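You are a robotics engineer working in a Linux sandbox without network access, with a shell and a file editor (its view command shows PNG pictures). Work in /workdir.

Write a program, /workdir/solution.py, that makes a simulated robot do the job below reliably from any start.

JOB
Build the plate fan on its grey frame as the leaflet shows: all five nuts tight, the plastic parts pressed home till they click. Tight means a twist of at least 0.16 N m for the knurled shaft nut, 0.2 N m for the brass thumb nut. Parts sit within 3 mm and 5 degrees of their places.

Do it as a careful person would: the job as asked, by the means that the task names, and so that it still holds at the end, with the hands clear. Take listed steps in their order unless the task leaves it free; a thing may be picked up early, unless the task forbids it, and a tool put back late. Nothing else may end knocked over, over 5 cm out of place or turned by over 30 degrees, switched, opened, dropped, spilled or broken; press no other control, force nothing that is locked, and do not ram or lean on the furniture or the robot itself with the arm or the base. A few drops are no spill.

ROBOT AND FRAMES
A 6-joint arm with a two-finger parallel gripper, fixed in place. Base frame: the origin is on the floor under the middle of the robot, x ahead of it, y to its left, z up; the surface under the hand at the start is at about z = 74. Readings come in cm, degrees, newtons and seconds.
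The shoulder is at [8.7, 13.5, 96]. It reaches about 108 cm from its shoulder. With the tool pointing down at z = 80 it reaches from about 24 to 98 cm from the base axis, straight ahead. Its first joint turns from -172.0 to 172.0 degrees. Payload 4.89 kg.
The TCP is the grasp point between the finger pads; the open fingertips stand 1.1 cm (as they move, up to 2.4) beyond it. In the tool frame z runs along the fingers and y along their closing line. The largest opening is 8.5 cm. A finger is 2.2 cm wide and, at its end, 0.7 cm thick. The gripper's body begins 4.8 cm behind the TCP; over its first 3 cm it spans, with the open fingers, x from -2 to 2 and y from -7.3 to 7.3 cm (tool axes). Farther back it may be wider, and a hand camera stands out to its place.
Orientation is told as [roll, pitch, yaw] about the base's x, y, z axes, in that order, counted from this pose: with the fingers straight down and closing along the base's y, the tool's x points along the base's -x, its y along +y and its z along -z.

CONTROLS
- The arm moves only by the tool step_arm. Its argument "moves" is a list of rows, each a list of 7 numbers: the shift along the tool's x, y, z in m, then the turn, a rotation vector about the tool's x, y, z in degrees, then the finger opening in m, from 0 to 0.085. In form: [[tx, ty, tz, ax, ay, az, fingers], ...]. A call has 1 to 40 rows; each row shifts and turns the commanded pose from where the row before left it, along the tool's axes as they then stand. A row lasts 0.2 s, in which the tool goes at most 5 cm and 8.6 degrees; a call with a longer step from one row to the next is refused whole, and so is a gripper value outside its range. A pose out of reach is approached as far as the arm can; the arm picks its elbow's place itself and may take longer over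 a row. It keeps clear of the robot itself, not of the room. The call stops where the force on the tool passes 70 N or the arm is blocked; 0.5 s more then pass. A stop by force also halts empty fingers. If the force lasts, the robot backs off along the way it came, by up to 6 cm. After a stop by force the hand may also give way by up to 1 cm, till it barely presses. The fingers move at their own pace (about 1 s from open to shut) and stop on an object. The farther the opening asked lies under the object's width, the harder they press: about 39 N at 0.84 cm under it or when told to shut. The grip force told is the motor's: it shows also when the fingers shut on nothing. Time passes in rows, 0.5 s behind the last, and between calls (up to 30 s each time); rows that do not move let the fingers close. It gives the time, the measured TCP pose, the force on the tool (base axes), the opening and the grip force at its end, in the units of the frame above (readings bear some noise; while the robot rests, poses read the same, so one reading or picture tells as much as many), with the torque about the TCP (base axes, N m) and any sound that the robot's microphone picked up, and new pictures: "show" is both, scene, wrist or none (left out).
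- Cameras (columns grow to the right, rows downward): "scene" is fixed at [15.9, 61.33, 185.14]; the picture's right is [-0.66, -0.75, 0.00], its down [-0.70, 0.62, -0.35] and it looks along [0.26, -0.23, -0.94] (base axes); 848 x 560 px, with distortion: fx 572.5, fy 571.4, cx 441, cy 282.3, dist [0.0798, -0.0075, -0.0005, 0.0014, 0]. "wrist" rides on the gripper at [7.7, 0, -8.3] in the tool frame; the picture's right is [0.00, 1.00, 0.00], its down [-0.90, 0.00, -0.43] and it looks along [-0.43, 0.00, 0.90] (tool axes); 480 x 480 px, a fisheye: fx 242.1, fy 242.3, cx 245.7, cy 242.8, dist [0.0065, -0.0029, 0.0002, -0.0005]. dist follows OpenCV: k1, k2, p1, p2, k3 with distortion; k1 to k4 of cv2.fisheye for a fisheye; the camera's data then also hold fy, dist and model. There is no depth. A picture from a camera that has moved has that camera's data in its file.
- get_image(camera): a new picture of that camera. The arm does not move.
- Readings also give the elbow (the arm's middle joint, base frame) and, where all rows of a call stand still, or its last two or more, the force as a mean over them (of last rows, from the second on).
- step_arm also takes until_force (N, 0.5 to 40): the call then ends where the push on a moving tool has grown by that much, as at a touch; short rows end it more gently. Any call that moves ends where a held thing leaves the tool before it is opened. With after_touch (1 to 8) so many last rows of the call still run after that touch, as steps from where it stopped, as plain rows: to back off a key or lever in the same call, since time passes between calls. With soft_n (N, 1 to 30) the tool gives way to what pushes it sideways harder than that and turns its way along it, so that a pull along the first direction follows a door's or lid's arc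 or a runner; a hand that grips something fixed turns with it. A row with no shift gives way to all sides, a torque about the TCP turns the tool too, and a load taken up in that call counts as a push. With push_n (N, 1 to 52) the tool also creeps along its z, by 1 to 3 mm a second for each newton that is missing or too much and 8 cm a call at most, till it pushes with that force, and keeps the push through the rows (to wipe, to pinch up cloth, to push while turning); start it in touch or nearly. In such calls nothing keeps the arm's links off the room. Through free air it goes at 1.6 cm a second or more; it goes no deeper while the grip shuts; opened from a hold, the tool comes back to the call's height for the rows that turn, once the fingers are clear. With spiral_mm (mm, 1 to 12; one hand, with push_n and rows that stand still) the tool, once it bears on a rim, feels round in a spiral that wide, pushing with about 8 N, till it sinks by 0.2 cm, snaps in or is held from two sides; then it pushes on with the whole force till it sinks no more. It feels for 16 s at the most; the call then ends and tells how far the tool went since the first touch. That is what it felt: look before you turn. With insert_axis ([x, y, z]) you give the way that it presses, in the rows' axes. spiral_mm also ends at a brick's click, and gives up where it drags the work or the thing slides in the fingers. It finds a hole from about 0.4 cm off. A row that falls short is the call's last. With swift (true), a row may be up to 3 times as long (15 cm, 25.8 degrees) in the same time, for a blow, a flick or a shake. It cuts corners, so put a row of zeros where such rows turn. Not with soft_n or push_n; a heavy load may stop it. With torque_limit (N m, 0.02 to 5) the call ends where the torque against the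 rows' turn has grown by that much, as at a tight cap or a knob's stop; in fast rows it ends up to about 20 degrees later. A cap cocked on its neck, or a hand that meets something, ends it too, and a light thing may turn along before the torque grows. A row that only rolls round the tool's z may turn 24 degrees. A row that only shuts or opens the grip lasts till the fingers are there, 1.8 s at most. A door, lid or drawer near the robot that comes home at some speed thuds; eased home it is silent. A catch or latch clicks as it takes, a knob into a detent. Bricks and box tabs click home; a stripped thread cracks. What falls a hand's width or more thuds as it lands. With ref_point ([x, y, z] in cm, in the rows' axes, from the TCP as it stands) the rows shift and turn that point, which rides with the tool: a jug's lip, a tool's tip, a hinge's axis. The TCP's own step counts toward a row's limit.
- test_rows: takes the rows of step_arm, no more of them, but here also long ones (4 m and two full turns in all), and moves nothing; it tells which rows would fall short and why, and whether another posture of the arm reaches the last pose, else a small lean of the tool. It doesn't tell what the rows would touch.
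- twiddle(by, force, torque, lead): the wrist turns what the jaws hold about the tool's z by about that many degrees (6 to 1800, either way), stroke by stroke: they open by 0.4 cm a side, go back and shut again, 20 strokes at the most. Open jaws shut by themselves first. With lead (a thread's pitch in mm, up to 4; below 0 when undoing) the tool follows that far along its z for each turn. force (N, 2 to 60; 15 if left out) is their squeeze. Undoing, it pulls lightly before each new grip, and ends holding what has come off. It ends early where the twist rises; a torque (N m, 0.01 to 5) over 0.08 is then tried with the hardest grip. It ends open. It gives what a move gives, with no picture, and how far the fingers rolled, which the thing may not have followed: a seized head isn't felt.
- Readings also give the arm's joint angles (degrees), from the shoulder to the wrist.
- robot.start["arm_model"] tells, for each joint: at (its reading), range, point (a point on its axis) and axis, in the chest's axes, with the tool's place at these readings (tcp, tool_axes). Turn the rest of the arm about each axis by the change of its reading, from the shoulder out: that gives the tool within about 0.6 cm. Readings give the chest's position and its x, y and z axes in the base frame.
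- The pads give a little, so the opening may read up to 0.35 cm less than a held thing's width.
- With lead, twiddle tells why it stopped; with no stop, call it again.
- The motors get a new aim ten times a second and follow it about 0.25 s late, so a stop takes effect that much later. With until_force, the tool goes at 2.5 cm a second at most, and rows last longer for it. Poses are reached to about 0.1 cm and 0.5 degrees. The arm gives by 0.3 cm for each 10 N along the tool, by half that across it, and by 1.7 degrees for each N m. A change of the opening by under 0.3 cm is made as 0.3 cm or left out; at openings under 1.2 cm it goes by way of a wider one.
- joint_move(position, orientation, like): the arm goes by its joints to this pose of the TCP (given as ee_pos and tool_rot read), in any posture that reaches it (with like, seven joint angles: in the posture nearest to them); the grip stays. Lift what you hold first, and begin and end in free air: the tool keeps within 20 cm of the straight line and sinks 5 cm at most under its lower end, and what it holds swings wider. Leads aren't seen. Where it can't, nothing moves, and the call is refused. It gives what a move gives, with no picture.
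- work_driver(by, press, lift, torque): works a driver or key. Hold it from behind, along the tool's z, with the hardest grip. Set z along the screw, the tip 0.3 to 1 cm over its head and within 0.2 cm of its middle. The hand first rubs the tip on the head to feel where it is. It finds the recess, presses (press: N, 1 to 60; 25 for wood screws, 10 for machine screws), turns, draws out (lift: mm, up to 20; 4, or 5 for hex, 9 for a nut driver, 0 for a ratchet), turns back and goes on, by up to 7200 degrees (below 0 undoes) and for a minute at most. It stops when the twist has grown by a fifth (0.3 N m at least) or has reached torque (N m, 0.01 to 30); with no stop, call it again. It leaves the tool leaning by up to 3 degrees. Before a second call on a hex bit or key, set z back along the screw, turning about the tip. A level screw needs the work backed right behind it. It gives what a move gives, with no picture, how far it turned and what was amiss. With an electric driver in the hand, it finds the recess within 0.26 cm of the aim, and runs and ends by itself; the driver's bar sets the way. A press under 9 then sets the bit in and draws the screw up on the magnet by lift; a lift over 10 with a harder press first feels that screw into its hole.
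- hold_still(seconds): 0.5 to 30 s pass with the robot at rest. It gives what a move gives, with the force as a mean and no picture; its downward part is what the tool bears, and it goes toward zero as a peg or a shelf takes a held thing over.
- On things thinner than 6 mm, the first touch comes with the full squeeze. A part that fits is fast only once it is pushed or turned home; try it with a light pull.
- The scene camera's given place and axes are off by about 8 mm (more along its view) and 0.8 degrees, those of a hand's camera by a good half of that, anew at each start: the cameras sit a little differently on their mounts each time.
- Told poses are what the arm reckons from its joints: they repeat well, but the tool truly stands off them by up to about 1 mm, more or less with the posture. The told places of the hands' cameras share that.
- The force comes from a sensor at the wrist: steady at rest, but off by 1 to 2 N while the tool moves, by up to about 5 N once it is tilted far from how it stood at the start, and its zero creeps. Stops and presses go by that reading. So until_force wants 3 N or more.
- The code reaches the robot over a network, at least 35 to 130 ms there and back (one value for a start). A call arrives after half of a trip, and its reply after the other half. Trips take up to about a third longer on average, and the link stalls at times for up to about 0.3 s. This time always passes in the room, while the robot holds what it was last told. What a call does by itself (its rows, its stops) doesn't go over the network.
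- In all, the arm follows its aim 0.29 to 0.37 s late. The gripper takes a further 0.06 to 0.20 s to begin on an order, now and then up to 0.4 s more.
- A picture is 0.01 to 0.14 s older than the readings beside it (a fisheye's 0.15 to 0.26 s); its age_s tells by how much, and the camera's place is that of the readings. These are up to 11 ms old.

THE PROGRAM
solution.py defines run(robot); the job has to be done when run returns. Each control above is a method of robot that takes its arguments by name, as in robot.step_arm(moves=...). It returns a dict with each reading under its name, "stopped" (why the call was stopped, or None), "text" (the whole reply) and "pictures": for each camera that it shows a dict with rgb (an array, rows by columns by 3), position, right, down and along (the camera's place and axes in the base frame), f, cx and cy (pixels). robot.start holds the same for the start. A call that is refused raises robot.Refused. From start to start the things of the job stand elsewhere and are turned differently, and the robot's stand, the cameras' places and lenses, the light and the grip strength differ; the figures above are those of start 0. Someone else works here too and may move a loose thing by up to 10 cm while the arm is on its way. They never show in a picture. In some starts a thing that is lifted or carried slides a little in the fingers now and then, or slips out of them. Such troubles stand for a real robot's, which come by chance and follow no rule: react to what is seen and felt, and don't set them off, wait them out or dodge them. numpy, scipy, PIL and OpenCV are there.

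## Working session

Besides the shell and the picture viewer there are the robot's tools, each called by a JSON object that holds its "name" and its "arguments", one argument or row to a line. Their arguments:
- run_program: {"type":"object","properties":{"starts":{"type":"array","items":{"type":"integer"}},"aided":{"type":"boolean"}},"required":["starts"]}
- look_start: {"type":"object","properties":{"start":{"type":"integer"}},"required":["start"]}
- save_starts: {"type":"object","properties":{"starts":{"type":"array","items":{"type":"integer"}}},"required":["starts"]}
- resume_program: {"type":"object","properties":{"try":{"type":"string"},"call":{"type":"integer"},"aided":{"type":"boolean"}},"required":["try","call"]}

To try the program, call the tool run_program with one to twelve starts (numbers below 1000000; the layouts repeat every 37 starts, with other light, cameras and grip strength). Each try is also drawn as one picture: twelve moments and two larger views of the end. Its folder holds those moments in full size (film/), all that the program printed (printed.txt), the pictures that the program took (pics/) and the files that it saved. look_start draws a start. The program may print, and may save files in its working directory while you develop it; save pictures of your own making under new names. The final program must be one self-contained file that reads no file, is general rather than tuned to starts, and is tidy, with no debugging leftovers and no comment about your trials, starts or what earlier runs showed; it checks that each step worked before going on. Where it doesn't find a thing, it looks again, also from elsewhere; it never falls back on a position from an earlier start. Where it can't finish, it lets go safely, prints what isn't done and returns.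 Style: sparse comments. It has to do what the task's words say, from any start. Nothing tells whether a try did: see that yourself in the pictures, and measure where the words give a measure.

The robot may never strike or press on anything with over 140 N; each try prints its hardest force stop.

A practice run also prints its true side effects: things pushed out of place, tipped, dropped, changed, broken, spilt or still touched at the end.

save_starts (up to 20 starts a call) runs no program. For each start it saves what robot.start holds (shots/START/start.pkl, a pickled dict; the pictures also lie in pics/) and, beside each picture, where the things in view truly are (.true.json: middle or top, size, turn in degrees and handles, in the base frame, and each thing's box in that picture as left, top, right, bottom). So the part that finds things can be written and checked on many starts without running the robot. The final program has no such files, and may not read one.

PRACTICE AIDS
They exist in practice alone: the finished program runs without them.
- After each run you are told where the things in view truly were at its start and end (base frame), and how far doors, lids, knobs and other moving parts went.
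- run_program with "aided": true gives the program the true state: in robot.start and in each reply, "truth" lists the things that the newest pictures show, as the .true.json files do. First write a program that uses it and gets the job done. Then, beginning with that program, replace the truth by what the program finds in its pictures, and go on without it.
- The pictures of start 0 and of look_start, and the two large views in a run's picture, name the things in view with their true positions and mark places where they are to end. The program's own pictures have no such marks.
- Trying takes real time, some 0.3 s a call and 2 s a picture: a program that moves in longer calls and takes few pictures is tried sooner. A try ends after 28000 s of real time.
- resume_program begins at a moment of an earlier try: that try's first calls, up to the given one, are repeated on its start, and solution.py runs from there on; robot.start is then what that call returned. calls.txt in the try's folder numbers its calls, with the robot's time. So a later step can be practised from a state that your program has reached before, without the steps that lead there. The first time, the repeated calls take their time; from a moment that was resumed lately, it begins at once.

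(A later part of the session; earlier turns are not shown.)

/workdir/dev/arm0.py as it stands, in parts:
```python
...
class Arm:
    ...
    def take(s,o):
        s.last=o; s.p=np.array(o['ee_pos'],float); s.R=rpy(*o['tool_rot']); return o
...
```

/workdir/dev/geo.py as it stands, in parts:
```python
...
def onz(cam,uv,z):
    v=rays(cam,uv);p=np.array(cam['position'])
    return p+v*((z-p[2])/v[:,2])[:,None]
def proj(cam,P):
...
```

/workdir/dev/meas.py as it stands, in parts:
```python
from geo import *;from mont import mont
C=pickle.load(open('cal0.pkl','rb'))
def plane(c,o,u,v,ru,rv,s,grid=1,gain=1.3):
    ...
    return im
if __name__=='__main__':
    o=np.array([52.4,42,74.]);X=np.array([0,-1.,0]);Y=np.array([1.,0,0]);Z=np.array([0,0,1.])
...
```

View /workdir/dev/a.png

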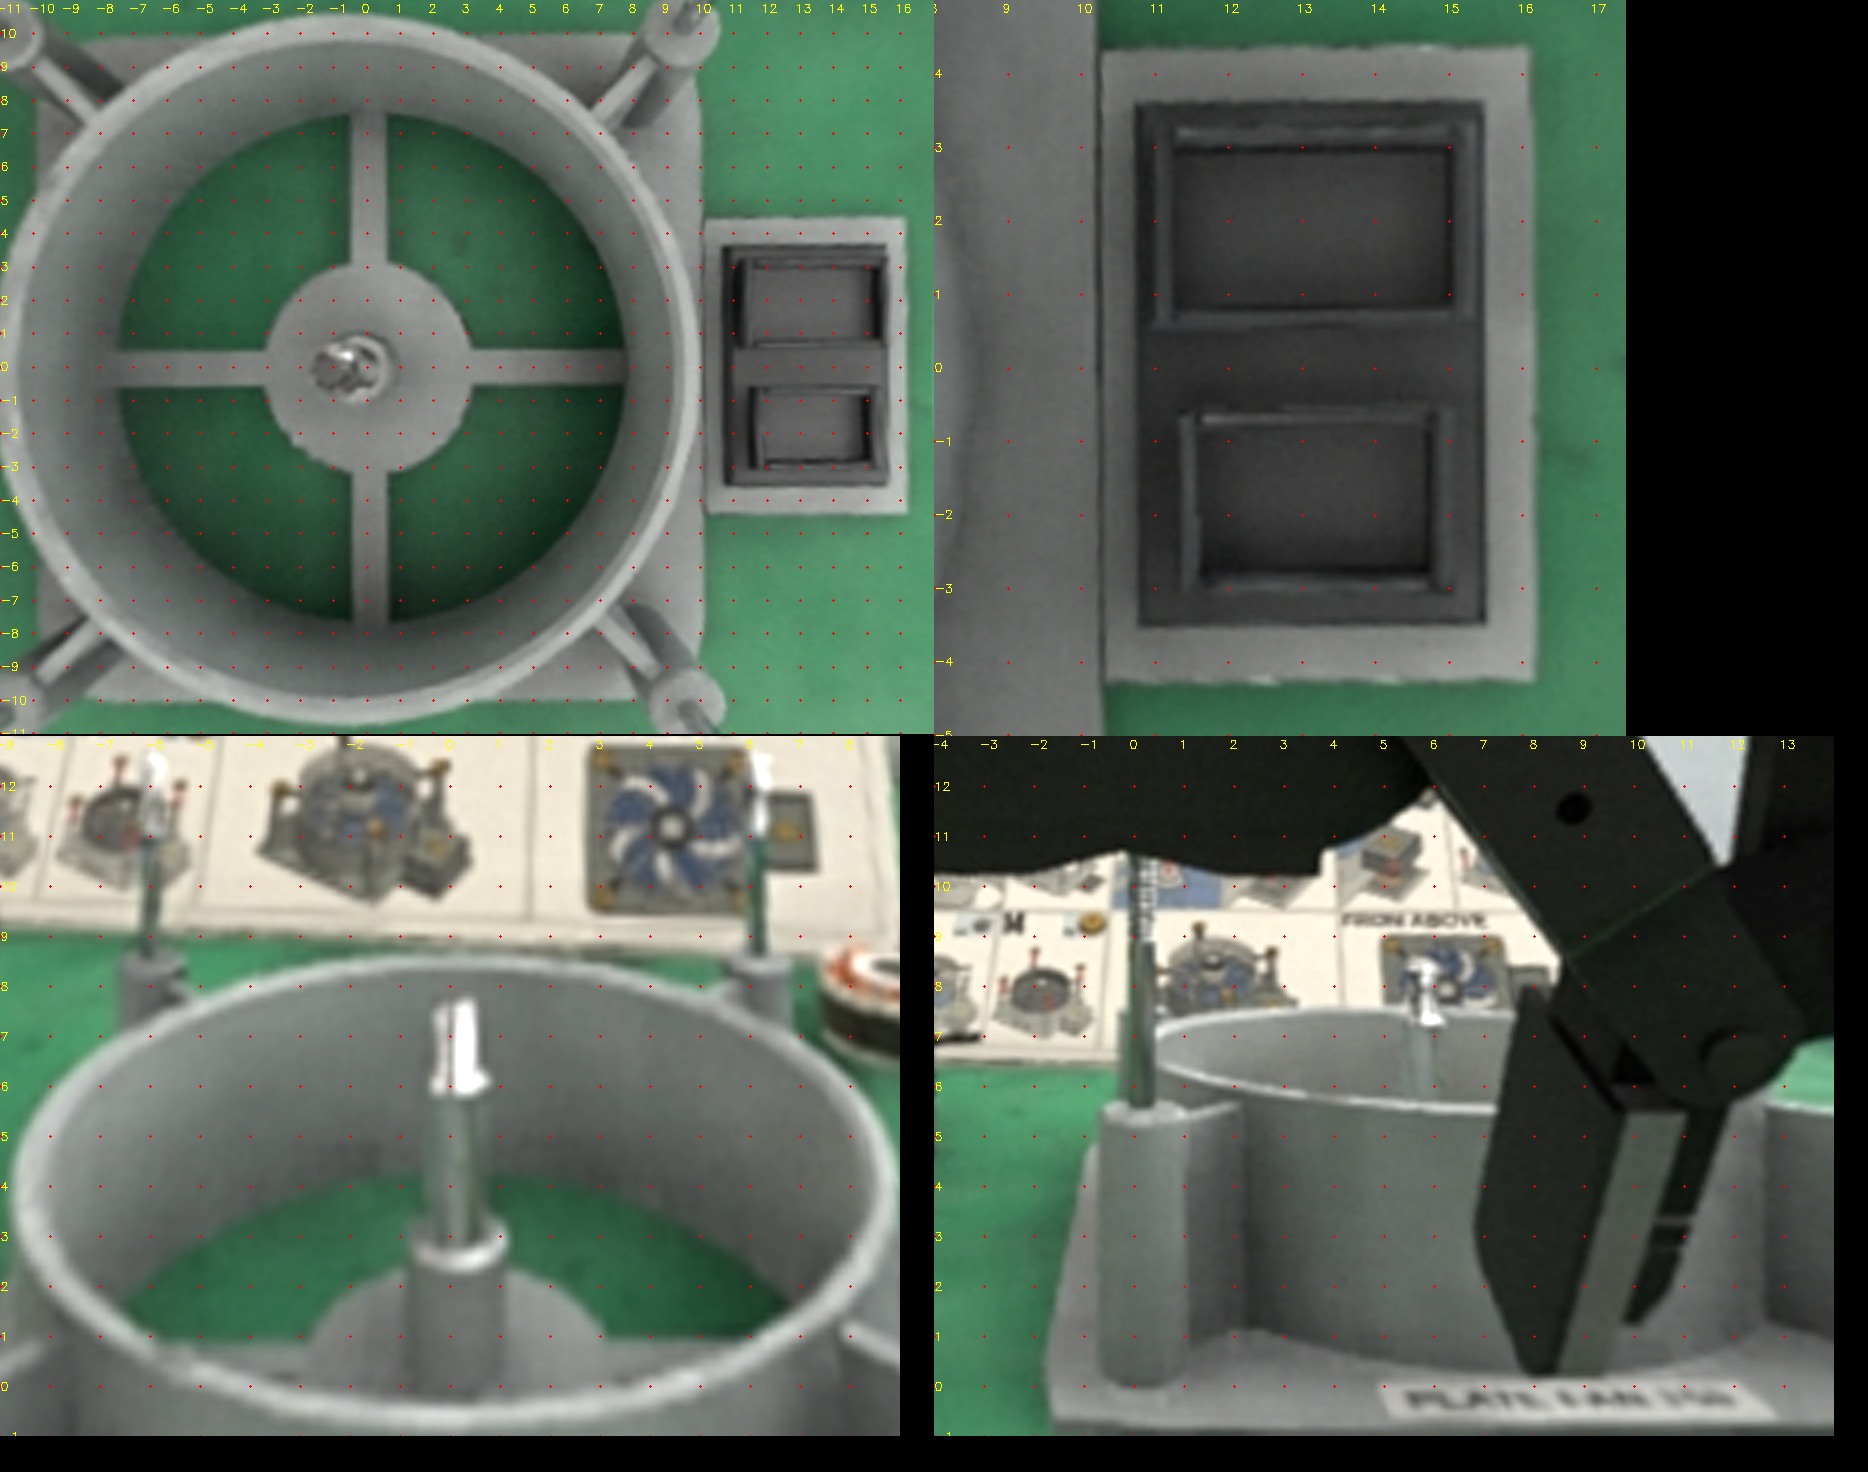

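```bash
cd /workdir/dev; cat > dims.py <<'E'
from geo import *;from mont import mont
from scipy.optimize import least_squares
from scipy.ndimage import map_coordinates
C=pickle.load(open('cal0.pkl','rb'))
def circ(x,y,r,z,n=48,a0=0,a1=360):
    a=np.radians(np.linspace(a0,a1,n,endpoint=False)+(a1-a0)/n/2);c,s=np.cos(a),np.sin(a)
    return np.c_[x+r*c,y+r*s,z+0*c,c,s,0*c]
def line(a,b,z,n=12):
    a=np.array(a,float);b=np.array(b,float);t=((np.arange(n)+.5)/n)[:,None];d=(b-a)/np.linalg.norm(b-a)
    return np.c_[a+t*(b-a),np.full(n,z),np.tile([d[1],-d[0],0],(n,1))]
def rect(x,y,a,b,z,n=10):
    q=[(x-a,y-b),(x+a,y-b),(x+a,y+b),(x-a,y+b)]
    return np.vstack([line(q[i],q[(i+1)%4],z,n) for i in range(4)])
def world(M,pose):
    c,s=np.cos(np.radians(pose[2])),np.sin(np.radians(pose[2]));R=np.array([[c,-s,0],[s,c,0],[0,0,1]])
    return M[:,:3]@R.T+[pose[0],pose[1],74],M[:,3:]@R.T
def edges(c,P,N,w):
    u=proj(c,P);t=proj(c,P+.01*np.cross(N,[0,0,1]))-u;t/=np.linalg.norm(t,axis=1,keepdims=True);n=t[:,::-1]*[1,-1]
    s=np.arange(-w-1,w+1.01,.25)
    g=(u[:,None,None]+s[None,:,None,None]*n[:,None,None]+np.array([-1,0,1])[None,None,:,None]*t[:,None,None]).astype('f4').reshape(len(P),-1,2)
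    v=cv2.remap(c['rgb'].astype('f4'),g[...,0],g[...,1],cv2.INTER_CUBIC).reshape(len(P),len(s),3,3).mean(2)
    G=np.linalg.norm(v[:,4:]-v[:,:-4],axis=2);s=s[2:-2]
    k=G.argmax(1);ok=(k>0)&(k<len(s)-1);k=np.clip(k,1,len(s)-2);i=np.arange(len(P))
    l,m,h=G[i,k-1],G[i,k],G[i,k+1]
    d=s[k]+.25*.5*(l-h)/np.minimum(l-2*m+h,-1e-6)
    ok&=(m>6)&(u[:,1]<285)&(np.hypot(u[:,0]-245,u[:,1]-243)<250)&(u.min(1)>5)&(u.max(1)<474)
    return u+d[:,None]*n,n,ok
def fit(model,x0,cams,pose=None,face=0,name='',ws=(3,2,1.5,1.2)):
    x=np.array(x0,float)
    get=(lambda x:world(model(*x[3:]),x[:3])) if pose is None else (lambda x:world(model(*x),pose))
    for w in ws:
        P,N=get(x);O=[]
        for c in cams:
            q,n,ok=edges(c,P,N,w)
            if face:
                d=P-c['position'];ok&=(d*N).sum(1)/np.linalg.norm(d,axis=1)>0.0
            O.append((c,q,n,ok))
        def res(y):
            P,N=get(y);return np.r_[np.concatenate([((proj(c,P)-q)*n).sum(1)[ok] for c,q,n,ok in O]),(y-x0)*.05]
        r=least_squares(res,x,loss='cauchy',f_scale=.3);x=r.x
    print(name,np.round(x,3),len(r.fun),np.round(np.median(abs(r.fun)),2));return x
if __name__=='__main__':
    top=[C[i] for i in (0,1,2,3,4,7,8,9,10,11,13,19,20,21,22)]
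    def m(ro,ri,z,zp,hp): return np.vstack([circ(0,0,ro,z,90),circ(0,0,ri,z,90)*[1,1,1,-1,-1,1],rect(0,0,hp,hp,zp,20)])
    x=fit(m,[52.4,42.05,-90,8.1,7.7,5.6,.4,10],top,name='ring');pose=x[:3]
    fit(lambda r,z:circ(0,0,r,z),[3.2,.6],top,pose,1,'hub')
    fit(lambda w,z:np.vstack([np.vstack([line((3.6*a,w*b),(7*a,w*b),z)[::1],line((w*b,3.6*a),(w*b,7*a),z)]) for a in(1,-1) for b in (1,-1)]),[.5,.5],top,pose,0,'spoke')
    fit(lambda d,r,z:np.vstack([circ(d*a,d*b,r,z,24) for a in(1,-1) for b in (1,-1)]),[7.8,.9,5.6],top+[C[16],C[17]],pose,1,'post')
    bx=[C[i] for i in (0,1,2,7,10,11,12,13,21,22)]
    fit(lambda x,y,a,b,z:rect(x,y,a,b,z),[13.2,0,3,4.4,.5],bx,pose,1,'tab')
    fit(lambda x,y,a,b,z:rect(x,y,a,b,z),[13.2,0,2.35,3.55,.9],bx,pose,1,'plinth')
    fit(lambda x,y,a,b,z:rect(x,y,a,b,z),[13.2,1.9,1.85,1.05,1.1],bx,pose,0,'cap pocket')
    fit(lambda x,y,a,b,z:rect(x,y,a,b,z),[13.2,-1.8,1.55,1.0,1.1],bx,pose,0,'blk pocket')
    from sfm_m import cams4
    for n,xy,rs,h in [('cap',(65,-6.7),[2.5],1.8),('rotor',(40.8,3.7),[2.0,1.15],5.7),('rotor',(40.8,3.7),[3.05],3.0),('bearing',(35,18.6),[1.6,.6],1.0),('bearing',(35,18.6),[1.35,.85],1.0),('nut',(35.9,23.8),[1.35,.35],1.5),('thumb',(32.3,34.6),[1.2,.25],1.0),('sleeve',(35.6,57.8),[.8,.33],3.6),('spacer',(41.5,57.7),[.95,.62],1.2),('stator',(67.8,27.6),[2.6,2.35,1.55,1.0],2.4),('impeller',(57.3,14.1),[2.45,2.05],3.2),('guard',(59.5,66.3),[1.2],5.0)]:
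        cs=[c for c in cams4+C if np.hypot(*(c['position'][:2]-xy))<15]
        if n=='thumb':
            c=pickle.load(open('../runs/004_start0/thumb0.pkl','rb'));xy=tuple(c['p'][:2])
            c=[c for c in cams4 if c['n']=='thumb0'][0];xy=onz(c,[(145+213/2,130+201/2)],75)[0,:2]
        fit(lambda z,*r:np.vstack([circ(0,0,q,z,36) for q in r]),[*xy,0,h,*rs],cs,name=n,ws=(2,1.5,1.2,1.2))
    for n,xy,yaw,a,b,h in [('cover',(51.3,-5.2),-134,2.7,3.9,3.8),('block',(38.1,10.9),-179,1.5,.9,2.2),('capacitor',(34.3,30.1),166,1.8,1,2.2)]:
        cs=[c for c in cams4+C if np.hypot(*(c['position'][:2]-xy))<18]
        fit(lambda z,a,b:rect(0,0,a,b,z),[*xy,yaw,h,a,b],cs,face=1,name=n,ws=(5,3,2,1.5,1.2))
    cs=[c for c in cams4+C if np.hypot(*(c['position'][:2]-[59.5,66.3]))<18]
    for z0 in (3.,3.5):
      fit(lambda z,d,r,r2:np.vstack([circ(d*a,d*b,q,z,24) for a in(1,-1) for b in (1,-1) for q in (r,r2)]),[59.5,66.3,-1,z0,7.9,1,.45],cs,name='lugs',ws=(4,3,2,1.5,1.2))
E
cat > sfm_m.py <<'E'
from geo import *
import glob,os
from scipy.spatial.transform import Rotation as Rot
def fix(c,x=np.array([-0.115,-0.18,0.42,-0.48,0.2,0.18])):
    A=np.array([c['right'],c['down'],c['along']]); d=dict(c)
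    d['position']=c['position']+x[:3]@A-[0,0,.03]
    d['right'],d['down'],d['along']=Rot.from_rotvec(x[3:6]/57.3).as_matrix().T@A
    return d
cams4=[dict(fix(pickle.load(open(f,'rb'))['cam']),n=os.path.basename(f)[:-4]) for f in sorted(glob.glob('../runs/004_start0/*.pkl'))]
E
python3 dims.py
```

```text
ring [ 52.356  41.917 -89.646   8.363   7.743   5.481   0.396   9.998] 2808 0.22
hub [3.134 0.526] 430 0.25
spoke [0.52  0.569] 1242 0.18
post [7.993 0.887 5.486] 480 0.24
tab [ 1.3101e+01 -6.0000e-03  3.1070e+00  4.4650e+00  3.1700e-01] 299 0.27
plinth [1.3026e+01 9.0000e-03 2.4000e+00 3.5980e+00 7.0100e-01] 295 0.14
cap pocket [13.277  1.854  2.126  1.123  0.872] 324 0.39
blk pocket [12.974 -1.806  1.669  1.023  1.237] 336 0.44
cap [65.015 -6.811 -0.     1.257  2.618] 111 0.12
rotor [40.792  3.653 -0.159  5.783  2.154  1.168] 249 0.2
rotor [ 4.0804e+01  3.6420e+00 -1.0000e-03  2.5440e+00  3.0260e+00] 187 0.24
bearing [ 3.5018e+01  1.8458e+01 -9.0000e-03  9.6400e-01  1.5710e+00  6.2300e-01] 744 0.21
bearing [ 3.5018e+01  1.8455e+01 -3.0000e-02  9.7700e-01  1.3540e+00  8.7700e-01] 784 0.19
nut [35.838 23.741  0.095  1.488  1.345  0.394] 863 0.21
thumb [32.846 35.149  0.229  1.495  1.197  0.295] 928 0.22
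sleeve [ 3.5632e+01  5.7697e+01 -1.8000e-02  3.5180e+00  7.8200e-01  3.1800e-01] 710 0.21
spacer [4.1446e+01 5.7622e+01 1.3000e-02 1.0990e+00 9.1800e-01 6.2600e-01] 599 0.2
stator [ 6.7820e+01  2.7487e+01 -3.5000e-02  2.2580e+00  2.4610e+00  2.4610e+00
  1.5240e+00  1.0030e+00] 279 0.17
impeller [ 5.7288e+01  1.4178e+01 -5.2000e-02  3.1820e+00  2.5770e+00  2.1160e+00] 311 0.17
guard [5.9473e+01 6.6185e+01 1.9000e-02 4.9860e+00 1.3090e+00] 149 0.15
cover [  51.22    -5.296 -134.335    3.884    2.703    3.905] 106 0.13
block [  38.047   10.831 -179.188    2.177    1.49     0.881] 214 0.17
capacitor [ 34.298  30.002 165.732   2.518   1.801   1.01 ] 318 0.17
lugs [59.457 66.178 -0.88   3.205  7.857  0.758  0.556] 262 0.44
lugs [59.455 66.19  -0.799  3.558  7.986  0.862  0.341] 419 0.23
```

```bash
cd /workdir; cat > solution.py <<'E'
import sys,os,time
sys.path.insert(0,'/workdir/dev')
def run(robot):
    from arm0 import Arm,rpy,np
    a=Arm(robot)
    print([m for m in dir(robot) if m[0]!='_'])
    P=lambda s,o:print(s,o['time'],o['ee_pos'],o['tool_rot'],o['contact_force'],o['finger_gap'],o['grasp_force'],o['stopped'])
    t=time.time()
    for tgt,yaw in (([45,20,90],0),([60,50,90],60)):
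        o=a.go(tgt,rpy(0,0,yaw)); P('move',o)
        for i in range(2): P('hold',a.take(robot.hold_still(seconds=.5)))
        for i in range(3): P('corr',a.go(tgt,rpy(0,0,yaw)))
        for i in range(4): P('tiny',a.take(robot.step_arm(moves=[[0.0002,0,0,0,0,0,.085]])))
        P('back',a.take(robot.step_arm(moves=[[-0.0008,0,0,0,0,0,.085]])))
        P('z',a.take(robot.step_arm(moves=[[0,0,.01,0,0,0,.085]]*2)))
        P('z',a.take(robot.step_arm(moves=[[0,0,-.01,0,0,0,.085]]*2)))
    print(time.time()-t)
    o=robot.test_rows(moves=[[-.2,0,0,0,0,0,.085],[-.3,0,0,0,0,0,.085]]); print({k:v for k,v in o.items() if k!='truth'})
    o=robot.test_rows(moves=[[-.02,0,0,0,0,0,.085]]); print({k:v for k,v in o.items() if k!='truth'})
    a.go([44.3,41.92,90],rpy(0,0,90),gap=3)
    a.go([44.3,41.92,80.2])
    o=a.take(robot.step_arm(moves=[[0,0,0,0,0,0,0]])); a.gap=0; P('grip',o); print(o['text'])
    for i in range(4): P('pull',a.go(a.p+[-.5,0,0],step=.1))
    for i in range(4): P('lift',a.go(a.p+[0,0,.3],step=.1))
    P('down',a.go(a.p+[0,0,-1.2],step=.1,until_force=4))
    o=a.take(robot.step_arm(moves=[[0,0,0,0,0,0,0.03]])); a.gap=3
    a.go([*a.p[:2],92]); a.pic('x')
E
```

```text
(no output)
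```

{"name": "run_program", "arguments": {
  "starts": [0],
  "aided": true
}}

```text
start 0: the program ran to its end; ended at 52 s after 43 calls; force stops 0; side effects: none; picture: runs/006_start0/film.png
truly, at the start (base frame, cm): plate fan frame middle [52.4, 38.9, 79.5], turned -90.0 degrees; small stator middle [67.8, 27.6, 75.2], turned 156.0 degrees; sealed bearing middle [32.4, 67.3, 74.5], turned 96.0 degrees; sealed bearing middle [35.0, 18.6, 74.5], turned -179.0 degrees; brass spacer middle [41.5, 57.7, 74.6], turned 90.0 degrees; small rotor middle [40.8, 3.7, 76.9], turned -118.0 degrees; guard sleeve middle [35.6, 57.8, 75.8], turned 22.0 degrees; guard sleeve middle [34.1, 44.0, 75.8], turned 156.0 degrees; guard sleeve middle [31.2, 48.3, 75.8], turned 102.0 degrees; guard sleeve middle [39.3, 64.8, 75.8], turned 145.0 degrees; small wire guard middle [59.5, 66.3, 76.5], turned -1.0 degrees; knurled shaft nut middle [35.9, 23.8, 74.8], turned 87.0 degrees; blue impeller middle [57.3, 14.1, 75.6], turned -88.0 degrees; white nose cap middle [65.0, -6.7, 75.0], turned 142.0 degrees; terminal block middle [38.1, 10.9, 75.1], turned -179.0 degrees; small capacitor middle [34.3, 30.1, 75.3], turned 166.0 degrees
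truly, at the end (base frame, cm): plate fan frame middle [50.4, 38.9, 79.5], turned -90.0 degrees; small stator middle [67.8, 27.6, 75.2], turned 156.0 degrees; sealed bearing middle [32.4, 67.3, 74.5], turned 96.0 degrees; sealed bearing middle [35.0, 18.6, 74.5], turned -179.0 degrees; brass spacer middle [41.5, 57.7, 74.6], turned 90.0 degrees; small rotor middle [40.8, 3.7, 76.9], turned -118.0 degrees; guard sleeve middle [35.6, 57.8, 75.8], turned 22.0 degrees; guard sleeve middle [34.1, 44.0, 75.8], turned 156.0 degrees; guard sleeve middle [31.2, 48.3, 75.8], turned 102.0 degrees; guard sleeve middle [39.3, 64.8, 75.8], turned 145.0 degrees; small wire guard middle [59.5, 66.3, 76.5], turned -1.0 degrees; knurled shaft nut middle [35.9, 23.8, 74.8], turned 87.0 degrees; blue impeller middle [57.3, 14.1, 75.6], turned -88.0 degrees; white nose cap middle [65.0, -6.7, 75.0], turned 142.0 degrees; terminal block middle [38.1, 10.9, 75.1], turned -179.0 degrees; small capacitor middle [34.3, 30.1, 75.3], turned 166.0 degrees
0.0, -0.3, 0.7] 8.53 0.0 None
corr 20.8 [60.07, 49.98, 89.99] [0.4, -0.2, 60.1] [-0.3, 0.0, 0.2] 8.53 0.0 None
corr 21.8 [59.91, 49.98, 90.0] [-0.1, -0.1, 59.6] [0.2, 0.0, 0.2] 8.53 0.0 None
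tiny 22.7 [59.92, 49.98, 90.01] [-0.1, -0.1, 59.6] [0.3, 0.0, 0.0] 8.53 0.1 None
tiny 23.6 [59.92, 49.98, 90.01] [-0.1, -0.1, 59.6] [0.2, 0.0, 0.2] 8.53 0.0 None
tiny 24.6 [59.92, 49.98, 90.01] [-0.1, -0.1, 59.6] [0.2, 0.1, 0.3] 8.53 0.0 None
tiny 25.5 [59.92, 49.98, 90.01] [-0.1, -0.1, 59.6] [0.3, 0.1, 0.2] 8.53 0.1 None
back 26.4 [59.92, 49.98, 90.01] [-0.1, -0.1, 59.6] [0.1, 0.0, 0.0] 8.53 0.1 None
z 27.6 [59.93, 50.0, 88.0] [-0.1, -0.1, 59.6] [0.1, 0.1, 1.1] 8.53 0.2 None
z 28.7 [59.94, 50.01, 89.99] [-0.1, -0.1, 59.6] [-0.9, 0.4, 0.1] 8.53 0.0 None
13.779446363449097
{'stopped': None, 'text': 'would fall short: row 1, 2 (row 1: joint 3 at its end (1 is at the shoulder); short by 2.2 cm and 0.0 degrees; no clear posture reaches the last pose from here)', 'would fall short': 'row 1, 2 (row 1: joint 3 at its end (1 is at the shoulder); short by 2.2 cm and 0.0 degrees; no clear posture reaches the last pose from here)', 'pictures': {}}
{'stopped': None, 'text': 'every row is in reach', 'every row is in reach': '', 'pictures': {}}
grip 33.5 [44.35, 41.87, 80.18] [0.3, 0.1, 90.2] [-2.7, -0.4, 1.1] 0.57 37.2 None
time: 33.5
ee_pos: [44.35, 41.87, 80.18]
tool_rot: [0.3, 0.1, 90.2]
contact_force: [-2.7, -0.4, 1.1]
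mean force: [-1.49, -0.31, 1.33]
moment: [0.03, -0.01, 0.1]
finger_gap: 0.57
grasp_force: 37.2
joint angles: [33.8, 27.1, 0.0, 111.5, 138.3, 89.9, -56.4]
elbow: [21.68, 11.4, 133.79]
joints allow a turn about the tool's z of: [230.0, -110.0]
chest position: [0.0, 0.01, 95.98]
chest axes: [[1.0, 0.0, 0.0001], [0.0, 1.0, 0.0], [-0.0001, 0.0, 1.0]]
pull 35.2 [43.99, 41.88, 80.18] [-0.2, 0.1, 90.2] [2.8, 0.3, 0.5] 0.57 37.3 None
pull 36.9 [43.5, 41.88, 80.19] [-0.2, 0.1, 90.3] [4.1, 1.2, 0.9] 0.57 38.1 None
pull 38.6 [42.97, 41.88, 80.17] [-0.2, 0.1, 90.2] [3.0, 0.0, 0.6] 0.57 37.9 None
pull 40.4 [42.47, 41.88, 80.19] [-0.2, 0.2, 90.2] [2.6, -0.1, 0.4] 0.57 37.7 None
lift 41.7 [42.39, 41.89, 80.29] [0.1, 0.2, 90.2] [0.3, 0.1, -4.7] 0.57 37.6 None
lift 43.0 [42.43, 41.87, 80.55] [0.4, 0.2, 90.2] [0.2, 0.8, -6.5] 0.57 38.2 None
lift 44.4 [42.41, 41.89, 80.79] [0.7, 0.2, 90.3] [0.8, 1.2, -7.8] 0.57 37.7 None
lift 45.7 [42.35, 41.87, 81.02] [0.9, 0.1, 90.2] [0.2, 0.5, -8.9] 0.57 37.5 None
down 49.0 [42.36, 41.91, 80.19] [-0.1, 0.1, 90.1] [-1.7, -0.7, 0.4] 0.57 37.6 None
```

```bash
cd /workdir; head -18 runs/006_start0/printed.txt | cut -c1-300
```

```text
['Refused', 'start']
move 2.2 [44.93, 20.02, 89.99] [-0.2, 0.0, 0.0] [0.3, 0.1, 0.2] 8.53 0.0 None
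hold 3.3 [44.96, 19.97, 90.01] [0.0, 0.1, 0.0] [0.5, -0.1, 0.6] 8.53 0.0 None
hold 4.4 [44.96, 19.98, 90.0] [0.0, 0.1, 0.0] [0.5, 0.0, 0.5] 8.53 0.1 None
corr 5.4 [45.01, 20.04, 90.0] [0.0, 0.1, 0.0] [0.4, -0.3, 0.8] 8.53 0.2 None
corr 6.3 [45.04, 19.9, 90.0] [0.0, 0.1, 0.0] [0.1, -0.1, 0.4] 8.53 0.0 None
corr 7.3 [45.01, 20.06, 90.01] [0.0, -0.6, 0.0] [-0.2, 0.1, 1.0] 8.53 0.0 None
tiny 8.3 [45.02, 20.06, 90.01] [0.0, -0.5, 0.0] [0.1, -0.4, 1.0] 8.53 0.1 None
tiny 9.2 [45.02, 20.06, 90.01] [0.0, -0.5, 0.0] [0.0, -0.2, 0.9] 8.53 0.0 None
tiny 10.1 [45.02, 20.06, 90.01] [0.0, -0.5, 0.0] [0.2, -0.1, 1.0] 8.53 0.1 None
tiny 11.1 [44.9, 20.06, 90.01] [0.0, -0.5, 0.0] [0.0, 0.1, 1.0] 8.53 0.0 None
back 12.0 [45.03, 20.07, 89.99] [0.0, -0.5, 0.0] [0.1, 0.1, 0.5] 8.53 0.1 None
z 13.1 [45.02, 20.07, 87.99] [0.0, -0.4, 0.0] [-0.6, 0.1, 1.0] 8.53 0.1 None
z 14.2 [45.0, 20.07, 90.01] [0.0, -0.5, 0.0] [-0.5, 0.5, 0.9] 8.53 0.0 None
move 16.7 [59.93, 50.01, 89.95] [-0.1, 0.4, 60.2] [-0.2, -0.2, 0.9] 8.53 0.1 None
hold 17.9 [59.93, 50.01, 89.95] [0.0, 0.4, 60.1] [-0.3, -0.1, 1.0] 8.53 0.1 None
hold 19.0 [59.93, 50.01, 89.95] [0.0, 0.4, 60.1] [-0.4, -0.1, 0.7] 8.53 0.1 None
corr 19.9 [60.06, 49.98, 89.99] [-0.1, -0.1, 60.1] [0.0, -0.3, 0.7] 8.53 0.0 None
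```

```bash
cd /workdir/dev; mkdir -p src; cat > src/a_head.py <<'E'
"""Builds the plate fan on its frame. Lengths in cm, angles in degrees, heights over the bench."""
from dataclasses import dataclass

import cv2
import numpy as np
from scipy.optimize import least_squares
from scipy.spatial.transform import Rotation

BENCH = 74.0
DOWN = np.diag([-1.0, 1.0, -1.0])
UP = np.array([0.0, 0.0, 1.0])


class Failed(Exception):
    pass


def spin(yaw):
    return Rotation.from_euler("z", yaw, degrees=True).as_matrix()


def attitude(yaw, tilt=0.0):
    """Tool axes; a positive tilt swings the fingers toward the camera's side."""
    return spin(yaw) @ Rotation.from_euler("y", tilt, degrees=True).as_matrix() @ DOWN


def heading(angle):
    return np.array([np.cos(np.radians(angle)), np.sin(np.radians(angle))])


def bearing_of(v):
    return np.degrees(np.arctan2(v[1], v[0]))


def wrap(angle, period=360.0):
    return (angle + period / 2) % period - period / 2


def at(xy, height):
    return np.array([xy[0], xy[1], BENCH + height])


def apart(a, b):
    return float(np.hypot(a[0] - b[0], a[1] - b[1]))


def placed(points, pose):
    """Points given in a thing's own axes, for the thing standing at pose (x, y, yaw)."""
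    return np.asarray(points, float) @ spin(pose[2]).T + at(pose, 0)


def tip_length(gap):
    """How far the fingertips stand beyond the TCP."""
    return np.sqrt(5.75 ** 2 - (gap / 2 - 0.55) ** 2) - 3.33


E
cat > src/b_arm.py <<'E'
class Arm:
    UPPER_AND_FORE, WRIST, HAND, SIDE = 81.7, 10.0, 24.2, 13.3

    def __init__(self, robot):
        self.robot = robot
        self.axis = np.add(robot.start["chest position"], robot.start["arm_model"]["point"][0])
        self.grip = min(robot.start["finger_gap"], 8.5)
        self.take(robot.start)

    def take(self, reply):
        self.reply = reply
        self.pos = np.array(reply["ee_pos"], float)
        self.rot = Rotation.from_euler("xyz", reply["tool_rot"], degrees=True).as_matrix() @ DOWN
        self.gap = reply["finger_gap"]
        joints = reply["joint angles"]
        rough = joints[0] - joints[-1]
        self.yaw = rough + wrap(reply["tool_rot"][2] - rough)
        self.tilt = reply["tool_rot"][1]
        return reply

    @property
    def height(self):
        return self.pos[2] - BENCH

    def outward(self, xy):
        """The first joint's angle with the tool over xy."""
        v = np.asarray(xy[:2]) - self.axis[:2]
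        return bearing_of(v) - np.degrees(np.arcsin(min(1.0, self.SIDE / np.hypot(*v))))

    def slack(self, pos, yaw=0.0, tilt=0.0):
        """How much farther the arm could stretch at this pose."""
        flange = pos - self.HAND * attitude(yaw, tilt)[:, 2] - self.axis
        along = np.sqrt(max(flange[0] ** 2 + flange[1] ** 2 - self.SIDE ** 2, 0.0))
        lean = np.radians(tilt)
        return self.UPPER_AND_FORE - np.hypot(along - self.WRIST * np.cos(lean), flange[2] - self.WRIST * np.sin(lean))

    def roll(self, xy, yaw):
        """The last joint's angle at this place and yaw."""
        return wrap(self.outward(xy) - yaw)

    def rows(self, poses):
        pos, rot, rows = self.pos, self.rot, []
        for to_pos, to_rot in poses:
            turn = Rotation.from_matrix(rot.T @ to_rot).as_rotvec(degrees=True)
            rows.append([float(v) for v in (*(rot.T @ (to_pos - pos) / 100), *turn, self.grip / 100)])
            pos, rot = to_pos, to_rot
        return rows

    def run(self, rows, **options):
        for i in range(0, len(rows), 40):
            if self.take(self.robot.step_arm(moves=rows[i:i + 40], **options))["stopped"]:
                return False
        return True

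    def line(self, pos, yaw, tilt, step):
        count = int(max(np.linalg.norm(pos - self.pos) / step, np.hypot(yaw - self.yaw, tilt - self.tilt) / 7.5)) + 1
        return [(self.pos + t * (pos - self.pos), attitude(self.yaw + t * (yaw - self.yaw), self.tilt + t * (tilt - self.tilt)))
                for t in np.arange(1, count + 1) / count]

    def move(self, pos, yaw, tilt=0.0, exact=False, step=4.5):
        """Through free air. Short last rows take the arm out of its dead band, so it lands where it is told."""
        yaw = self.outward(pos) - self.roll(pos, yaw)
        rot = attitude(yaw, tilt)
        for _ in range(4):
            landing = [(pos + 0.35 * UP, rot), (pos, rot), (pos, rot)]
            if not self.run(self.rows(self.line(pos + 0.7 * UP, yaw, tilt, step) + landing)):
                return False
            miss = np.linalg.norm(pos - self.pos)
            lean = np.degrees(Rotation.from_matrix(self.rot.T @ rot).magnitude())
            if miss < (0.03 if exact else 0.5) and lean < (0.18 if exact else 1.0):
                break
        return miss < 0.5

    def rise(self, by, step=4.0, **options):
        """Straight up or down from the commanded pose; False if something stopped it."""
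        count = int(abs(by) / step) + 1
        return self.run(self.rows([(self.pos + by * UP * (i + 1) / count, self.rot) for i in range(count)]), **options)

    def fingers(self, gap):
        self.grip = float(np.clip(gap, 0.0, 8.5))
        self.run(self.rows([(self.pos, self.rot)]))

    def force(self):
        reply = self.take(self.robot.hold_still(seconds=0.5))
        return np.array(reply.get("mean force", reply["contact_force"]), float)


E
cat > build.sh <<'E'
cd /workdir/dev; cat src/*.py > fan.py
E
sh build.sh
cat > ../solution.py <<'E'
import sys,os,time,pickle
sys.path.insert(0,'/workdir/dev')
def run(robot):
    from fan import Arm,np,at,heading,placed,bearing_of,apart
    a=Arm(robot); data=[]; T={}
    def note(o):
        for t in o['truth']:
            if not any(n==t['name'] and apart(c,t['centre'])<1 for n,c in T): T[(t['name'],tuple(t['centre']))]=t
    note(robot.start)
    def pic(tag,cam='wrist'):
        o=robot.get_image(camera=cam); note(o)
        data.append(dict(tag=tag,cam=o['pictures'][cam],ee=o.get('ee_pos',a.pos),rot=o.get('tool_rot'),gap=a.gap))
    f=[t for t in T.values() if 'frame' in t['name']][0]
    c=np.array(f['centre'][:2])-3.1*heading(f['yaw'])
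    def look(xy,h,yaw,tag):
        p=at(np.array(xy)+7.7*heading(yaw),h-8.4)
        while a.slack(p)<1.5: p[:2]-=heading(bearing_of(p-a.axis))
        if apart(p,a.axis)<26: p[:2]=a.axis[:2]+26*heading(bearing_of(p-a.axis))
        if a.height<16: a.rise(16-a.height)
        if h<24: a.move(at(p,16),yaw)
        if h<24:
            a.rise(p[2]-a.pos[2],until_force=8)
            a.force()
        else: a.move(p,yaw)
        pic(tag)
    o=a.outward(c)
    a.move(at(a.pos,30),a.yaw)
    look(c,34,o,'high')
    for d in (-150,-90,-30,30,90,150): look(c,24.5,o+d,'cal')
    for d in (-90,90,180): look(c+9*heading(o+d),28,o,'cal2')
    for r,angs in ((36,(-45,0,45)),(64,(-44,-22,0,22,44))):
        for d in angs:
            b=bearing_of(c-a.axis[:2])+d; xy=a.axis[:2]+r*heading(b)
            look(xy,36,b,'survey')
    pic('scene','scene')
    todo=[t for t in T.values() if 'frame' not in t['name']]
    todo.sort(key=lambda t:bearing_of(np.array(t['centre'])-a.axis))
    for t in todo:
        xy=t['centre'][:2]
        look(xy,20 if apart(xy,c)>26 and 'guard' not in t['name'][-5:] else 24.5,a.outward(xy),t['name'])
    pickle.dump(dict(data=data,truth=list(T.values()),start=robot.start),open('data.pkl','wb'))
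    print(len(T),len(data))
E
```

```text
(no output)
```

{"name": "run_program", "arguments": {
  "starts": [0,2,4,7,9,10],
  "aided": true
}}

```text
start 0: the program ran to its end; ended at 137 s after 89 calls; force stops 0; side effects: none; picture: runs/007_start0/film.png
truly, at the start (base frame, cm): plate fan frame middle [52.4, 38.9, 79.5], turned -90.0 degrees; small stator middle [67.8, 27.6, 75.2], turned 156.0 degrees; sealed bearing middle [32.4, 67.3, 74.5], turned 96.0 degrees; sealed bearing middle [35.0, 18.6, 74.5], turned -179.0 degrees; brass spacer middle [41.5, 57.7, 74.6], turned 90.0 degrees; small rotor middle [40.8, 3.7, 76.9], turned -118.0 degrees; guard sleeve middle [35.6, 57.8, 75.8], turned 22.0 degrees; guard sleeve middle [34.1, 44.0, 75.8], turned 156.0 degrees; guard sleeve middle [31.2, 48.3, 75.8], turned 102.0 degrees; guard sleeve middle [39.3, 64.8, 75.8], turned 145.0 degrees; small wire guard middle [59.5, 66.3, 76.5], turned -1.0 degrees; knurled shaft nut middle [35.9, 23.8, 74.8], turned 87.0 degrees; blue impeller middle [57.3, 14.1, 75.6], turned -88.0 degrees; white nose cap middle [65.0, -6.7, 75.0], turned 142.0 degrees; terminal block middle [38.1, 10.9, 75.1], turned -179.0 degrees; small capacitor middle [34.3, 30.1, 75.3], turned 166.0 degrees
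truly, at the end (base frame, cm): plate fan frame middle [52.4, 38.9, 79.5], turned -90.0 degrees; small stator middle [67.8, 27.6, 75.2], turned 156.0 degrees; sealed bearing middle [32.4, 67.3, 74.5], turned 96.0 degrees; brass spacer middle [41.5, 57.7, 74.6], turned 90.0 degrees; small rotor middle [40.8, 3.7, 76.9], turned -118.0 degrees; guard sleeve middle [35.6, 57.8, 75.8], turned 22.0 degrees; guard sleeve middle [34.1, 44.0, 75.8], turned 156.0 degrees; guard sleeve middle [31.2, 48.3, 75.8], turned 102.0 degrees; guard sleeve middle [39.3, 64.8, 75.8], turned 145.0 degrees; small wire guard middle [59.5, 66.3, 76.5], turned -1.0 degrees; blue impeller middle [57.3, 14.1, 75.6], turned -88.0 degrees; white nose cap middle [65.0, -6.7, 75.0], turned 142.0 degrees; small capacitor middle [34.3, 30.1, 75.3], turned 166.0 degrees; terminal cover middle [51.3, -5.2, 75.9], turned -134.0 degrees; brass thumb nut middle [34.3, 81.6, 74.8], turned 15.0 degrees; brass thumb nut middle [32.9, 35.2, 74.8], turned 105.0 degrees
17 34

start 2: the program ran to its end; ended at 149 s after 105 calls; force stops 0; side effects: none; picture: runs/007_start2/film.png
truly, at the start (base frame, cm): plate fan frame middle [55.3, 31.4, 79.5], turned -89.0 degrees; small stator middle [40.9, 5.6, 75.2], turned 173.0 degrees; sealed bearing middle [30.1, 58.4, 74.5], turned -120.0 degrees; sealed bearing middle [37.8, 47.4, 74.5], turned -75.0 degrees; brass spacer middle [28.9, 13.5, 74.6], turned -32.0 degrees; small rotor middle [59.6, -9.6, 76.9], turned -43.0 degrees; guard sleeve middle [35.2, 34.5, 75.8], turned 177.0 degrees; guard sleeve middle [37.2, 62.0, 75.8], turned 51.0 degrees; guard sleeve middle [31.1, 35.1, 75.8], turned 31.0 degrees; guard sleeve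 middle [36.4, 56.5, 75.8], turned -168.0 degrees; small wire guard middle [59.9, 58.3, 76.5], turned 68.0 degrees; knurled shaft nut middle [36.9, 15.4, 74.8], turned -28.0 degrees; blue impeller middle [57.1, 7.1, 75.6], turned -92.0 degrees; white nose cap middle [48.5, -8.1, 75.0], turned 151.0 degrees; terminal block middle [37.8, 24.9, 75.1], turned 105.0 degrees; small capacitor middle [30.4, 51.2, 75.3], turned -105.0 degrees
truly, at the end (base frame, cm): plate fan frame middle [55.3, 31.4, 79.5], turned -89.0 degrees; sealed bearing middle [30.1, 58.4, 74.5], turned -120.0 degrees; sealed bearing middle [37.8, 47.4, 74.5], turned -75.0 degrees; small rotor middle [59.6, -9.6, 76.9], turned -43.0 degrees; guard sleeve middle [35.2, 34.5, 75.8], turned 177.0 degrees; guard sleeve middle [37.2, 62.0, 75.8], turned 51.0 degrees; guard sleeve middle [31.1, 35.1, 75.8], turned 31.0 degrees; guard sleeve middle [36.4, 56.5, 75.8], turned -168.0 degrees; small wire guard middle [59.9, 58.3, 76.5], turned 68.0 degrees; blue impeller middle [57.1, 7.1, 75.6], turned -92.0 degrees; white nose cap middle [48.5, -8.1, 75.0], turned 151.0 degrees; terminal block middle [37.8, 24.9, 75.1], turned 105.0 degrees; small capacitor middle [30.4, 51.2, 75.3], turned -105.0 degrees; terminal cover middle [32.4, -5.4, 75.9], turned -59.0 degrees; brass thumb nut middle [41.5, 52.7, 74.8], turned -96.0 degrees; brass thumb nut middle [30.9, 83.7, 74.8], turned -141.0 degrees
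24 36

start 4: the program ran to its end; ended at 146 s after 97 calls; force stops 0; side effects: none; picture: runs/007_start4/film.png
truly, at the start (base frame, cm): plate fan frame middle [60.4, 44.3, 79.5], turned 90.0 degrees; small stator middle [36.4, 9.0, 75.2], turned -45.0 degrees; sealed bearing middle [32.6, 82.6, 74.5], turned -88.0 degrees; sealed bearing middle [44.5, 29.1, 74.5], turned 132.0 degrees; brass spacer middle [47.4, 17.7, 74.6], turned 2.0 degrees; small rotor middle [52.7, -0.3, 76.9], turned -172.0 degrees; guard sleeve middle [33.0, 69.9, 75.8], turned -97.0 degrees; guard sleeve middle [35.0, 86.9, 75.8], turned -159.0 degrees; guard sleeve middle [42.8, 52.0, 75.8], turned -52.0 degrees; guard sleeve middle [40.1, 64.9, 75.8], turned 19.0 degrees; small wire guard middle [56.6, 72.1, 76.5], turned 89.0 degrees; knurled shaft nut middle [29.9, 57.9, 74.8], turned -110.0 degrees; blue impeller middle [57.9, 20.9, 75.6], turned -93.0 degrees; white nose cap middle [41.3, -4.0, 75.0], turned 135.0 degrees; terminal block middle [34.4, 19.6, 75.1], turned -161.0 degrees; small capacitor middle [41.8, 37.8, 75.3], turned 120.0 degrees
truly, at the end (base frame, cm): plate fan frame middle [60.4, 44.3, 79.5], turned 90.0 degrees; small stator middle [36.4, 9.0, 75.2], turned -45.0 degrees; sealed bearing middle [32.6, 82.6, 74.5], turned -88.0 degrees; sealed bearing middle [44.5, 29.1, 74.5], turned 132.0 degrees; brass spacer middle [47.4, 17.7, 74.6], turned 2.0 degrees; small rotor middle [52.7, -0.3, 76.9], turned -172.0 degrees; guard sleeve middle [33.0, 69.9, 75.8], turned -97.0 degrees; guard sleeve middle [35.0, 86.9, 75.8], turned -159.0 degrees; guard sleeve middle [40.1, 64.9, 75.8], turned 19.0 degrees; small wire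 guard middle [56.6, 72.1, 76.5], turned 89.0 degrees; knurled shaft nut middle [29.9, 57.9, 74.8], turned -110.0 degrees; blue impeller middle [57.9, 20.9, 75.6], turned -93.0 degrees; white nose cap middle [41.3, -4.0, 75.0], turned 135.0 degrees; terminal block middle [34.4, 19.6, 75.1], turned -161.0 degrees; small capacitor middle [41.8, 37.8, 75.3], turned 120.0 degrees; terminal cover middle [66.4, 4.1, 75.9], turned -93.0 degrees
16 34

start 7: the program ran to its end; ended at 128 s after 88 calls; force stops 0; side effects: none; picture: runs/007_start7/film.png
truly, at the start (base frame, cm): plate fan frame middle [50.9, 56.7, 79.5], turned -45.0 degrees; small stator middle [62.7, 30.0, 75.2], turned 39.0 degrees; sealed bearing middle [20.1, 64.3, 74.5], turned -2.0 degrees; sealed bearing middle [33.1, 53.1, 74.5], turned -143.0 degrees; brass spacer middle [55.8, 71.8, 74.6], turned -176.0 degrees; small rotor middle [67.4, 16.9, 76.9], turned -79.0 degrees; guard sleeve middle [41.5, 76.7, 75.8], turned 104.0 degrees; guard sleeve middle [23.7, 54.0, 75.8], turned -33.0 degrees; guard sleeve middle [34.1, 45.7, 75.8], turned 123.0 degrees; guard sleeve middle [20.4, 77.5, 75.8], turned -108.0 degrees; small wire guard middle [30.9, 89.9, 76.5], turned -31.0 degrees; knurled shaft nut middle [27.3, 51.2, 74.8], turned 84.0 degrees; blue impeller middle [75.1, 43.0, 75.6], turned -37.0 degrees; white nose cap middle [52.2, 34.7, 75.0], turned -129.0 degrees; terminal block middle [45.0, 39.9, 75.1], turned 45.0 degrees; small capacitor middle [12.8, 79.7, 75.3], turned -130.0 degrees
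truly, at the end (base frame, cm): plate fan frame middle [50.9, 56.7, 79.5], turned -45.0 degrees; small stator middle [62.7, 30.0, 75.2], turned 39.0 degrees; sealed bearing middle [20.1, 64.3, 74.5], turned -2.0 degrees; sealed bearing middle [33.1, 53.1, 74.5], turned -143.0 degrees; brass spacer middle [55.8, 71.8, 74.6], turned -176.0 degrees; small rotor middle [67.4, 16.9, 76.9], turned -79.0 degrees; guard sleeve middle [41.5, 76.7, 75.8], turned 104.0 degrees; guard sleeve middle [23.7, 54.0, 75.8], turned -33.0 degrees; guard sleeve middle [34.1, 45.7, 75.8], turned 123.0 degrees; guard sleeve middle [20.4, 77.5, 75.8], turned -108.0 degrees; small wire guard middle [30.9, 89.9, 76.5], turned -31.0 degrees; knurled shaft nut middle [27.3, 51.2, 74.8], turned 84.0 degrees; blue impeller middle [75.1, 43.0, 75.6], turned -37.0 degrees; white nose cap middle [52.2, 34.7, 75.0], turned -129.0 degrees; terminal block middle [45.0, 39.9, 75.1], turned 45.0 degrees; small capacitor middle [12.8, 79.7, 75.3], turned -130.0 degrees
16 34

start 9: the program ran to its end; ended at 144 s after 97 calls; force stops 0; side effects: none; picture: runs/007_start9/film.png
truly, at the start (base frame, cm): plate fan frame middle [71.3, 53.0, 79.5], turned -91.0 degrees; small stator middle [48.1, 28.4, 75.2], turned 127.0 degrees; sealed bearing middle [55.3, 51.8, 74.5], turned -12.0 degrees; sealed bearing middle [43.7, 78.2, 74.5], turned -130.0 degrees; brass spacer middle [55.3, 32.1, 74.6], turned -162.0 degrees; small rotor middle [56.8, 24.4, 76.9], turned -93.0 degrees; guard sleeve middle [47.6, 50.6, 75.8], turned -88.0 degrees; guard sleeve middle [58.1, 66.0, 75.8], turned 73.0 degrees; guard sleeve middle [49.5, 78.5, 75.8], turned 135.0 degrees; guard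 sleeve middle [54.8, 62.5, 75.8], turned 169.0 degrees; small wire guard middle [68.6, 79.0, 76.5], turned -87.0 degrees; knurled shaft nut middle [46.2, 18.0, 74.8], turned 127.0 degrees; blue impeller middle [70.9, 29.8, 75.6], turned -92.0 degrees; white nose cap middle [56.5, 11.4, 75.0], turned 144.0 degrees; terminal block middle [64.2, 19.3, 75.1], turned 27.0 degrees; small capacitor middle [47.3, 84.5, 75.3], turned -54.0 degrees
truly, at the end (base frame, cm): plate fan frame middle [71.3, 53.0, 79.5], turned -91.0 degrees; small stator middle [48.1, 28.4, 75.2], turned 127.0 degrees; sealed bearing middle [55.3, 51.8, 74.5], turned -12.0 degrees; sealed bearing middle [43.7, 78.2, 74.5], turned -130.0 degrees; brass spacer middle [55.3, 32.1, 74.6], turned -162.0 degrees; small rotor middle [56.8, 24.4, 76.9], turned -93.0 degrees; guard sleeve middle [47.6, 50.6, 75.8], turned -88.0 degrees; guard sleeve middle [58.1, 66.0, 75.8], turned 73.0 degrees; guard sleeve middle [49.5, 78.5, 75.8], turned 135.0 degrees; guard sleeve middle [54.8, 62.5, 75.8], turned 169.0 degrees; small wire guard middle [68.6, 79.0, 76.5], turned -87.0 degrees; knurled shaft nut middle [46.2, 18.0, 74.8], turned 127.0 degrees; blue impeller middle [70.9, 29.8, 75.6], turned -92.0 degrees; white nose cap middle [56.5, 11.4, 75.0], turned 144.0 degrees; terminal block middle [64.2, 19.3, 75.1], turned 27.0 degrees; small capacitor middle [47.3, 84.5, 75.3], turned -54.0 degrees
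16 34

start 10: the program ran to its end; ended at 147 s after 99 calls; force stops 0; side effects: none; picture: runs/007_start10/film.png
truly, at the start (base frame, cm): plate fan frame middle [51.5, 37.4, 79.5], turned 2.0 degrees; small stator middle [47.8, 17.2, 75.2], turned 174.0 degrees; sealed bearing middle [46.3, 55.3, 74.5], turned -134.0 degrees; sealed bearing middle [37.5, 60.8, 74.5], turned 69.0 degrees; brass spacer middle [37.7, 73.8, 74.6], turned 55.0 degrees; small rotor middle [39.0, -5.2, 76.9], turned -169.0 degrees; guard sleeve middle [45.9, 83.7, 75.8], turned -74.0 degrees; guard sleeve middle [51.4, 76.4, 75.8], turned -15.0 degrees; guard sleeve middle [44.6, 65.4, 75.8], turned 146.0 degrees; guard sleeve middle [34.5, 87.0, 75.8], turned 153.0 degrees; small wire guard middle [67.1, 66.1, 76.5], turned 32.0 degrees; knurled shaft nut middle [58.9, 19.8, 74.8], turned -11.0 degrees; blue impeller middle [60.5, 9.4, 75.6], turned -90.0 degrees; white nose cap middle [48.9, -9.2, 75.0], turned 69.0 degrees; terminal block middle [59.5, -8.0, 75.1], turned -89.0 degrees; small capacitor middle [51.1, 62.9, 75.3], turned -32.0 degrees
truly, at the end (base frame, cm): plate fan frame middle [51.5, 37.4, 79.5], turned 2.0 degrees; small stator middle [47.8, 17.2, 75.2], turned 174.0 degrees; sealed bearing middle [46.3, 55.3, 74.5], turned -134.0 degrees; sealed bearing middle [37.5, 60.8, 74.5], turned 69.0 degrees; brass spacer middle [37.7, 73.8, 74.6], turned 55.0 degrees; small rotor middle [39.0, -5.2, 76.9], turned -169.0 degrees; guard sleeve middle [45.9, 83.7, 75.8], turned -74.0 degrees; guard sleeve middle [51.4, 76.4, 75.8], turned -15.0 degrees; guard sleeve middle [44.6, 65.4, 75.8], turned 146.0 degrees; guard sleeve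 middle [34.5, 87.0, 75.8], turned 153.0 degrees; small wire guard middle [73.7, 64.8, 76.5], turned 32.0 degrees; knurled shaft nut middle [58.9, 19.8, 74.8], turned -11.0 degrees; blue impeller middle [60.5, 9.4, 75.6], turned -90.0 degrees; white nose cap middle [48.9, -9.2, 75.0], turned 69.0 degrees; terminal block middle [59.5, -8.0, 75.1], turned -89.0 degrees; small capacitor middle [51.1, 62.9, 75.3], turned -32.0 degrees
18 35
```

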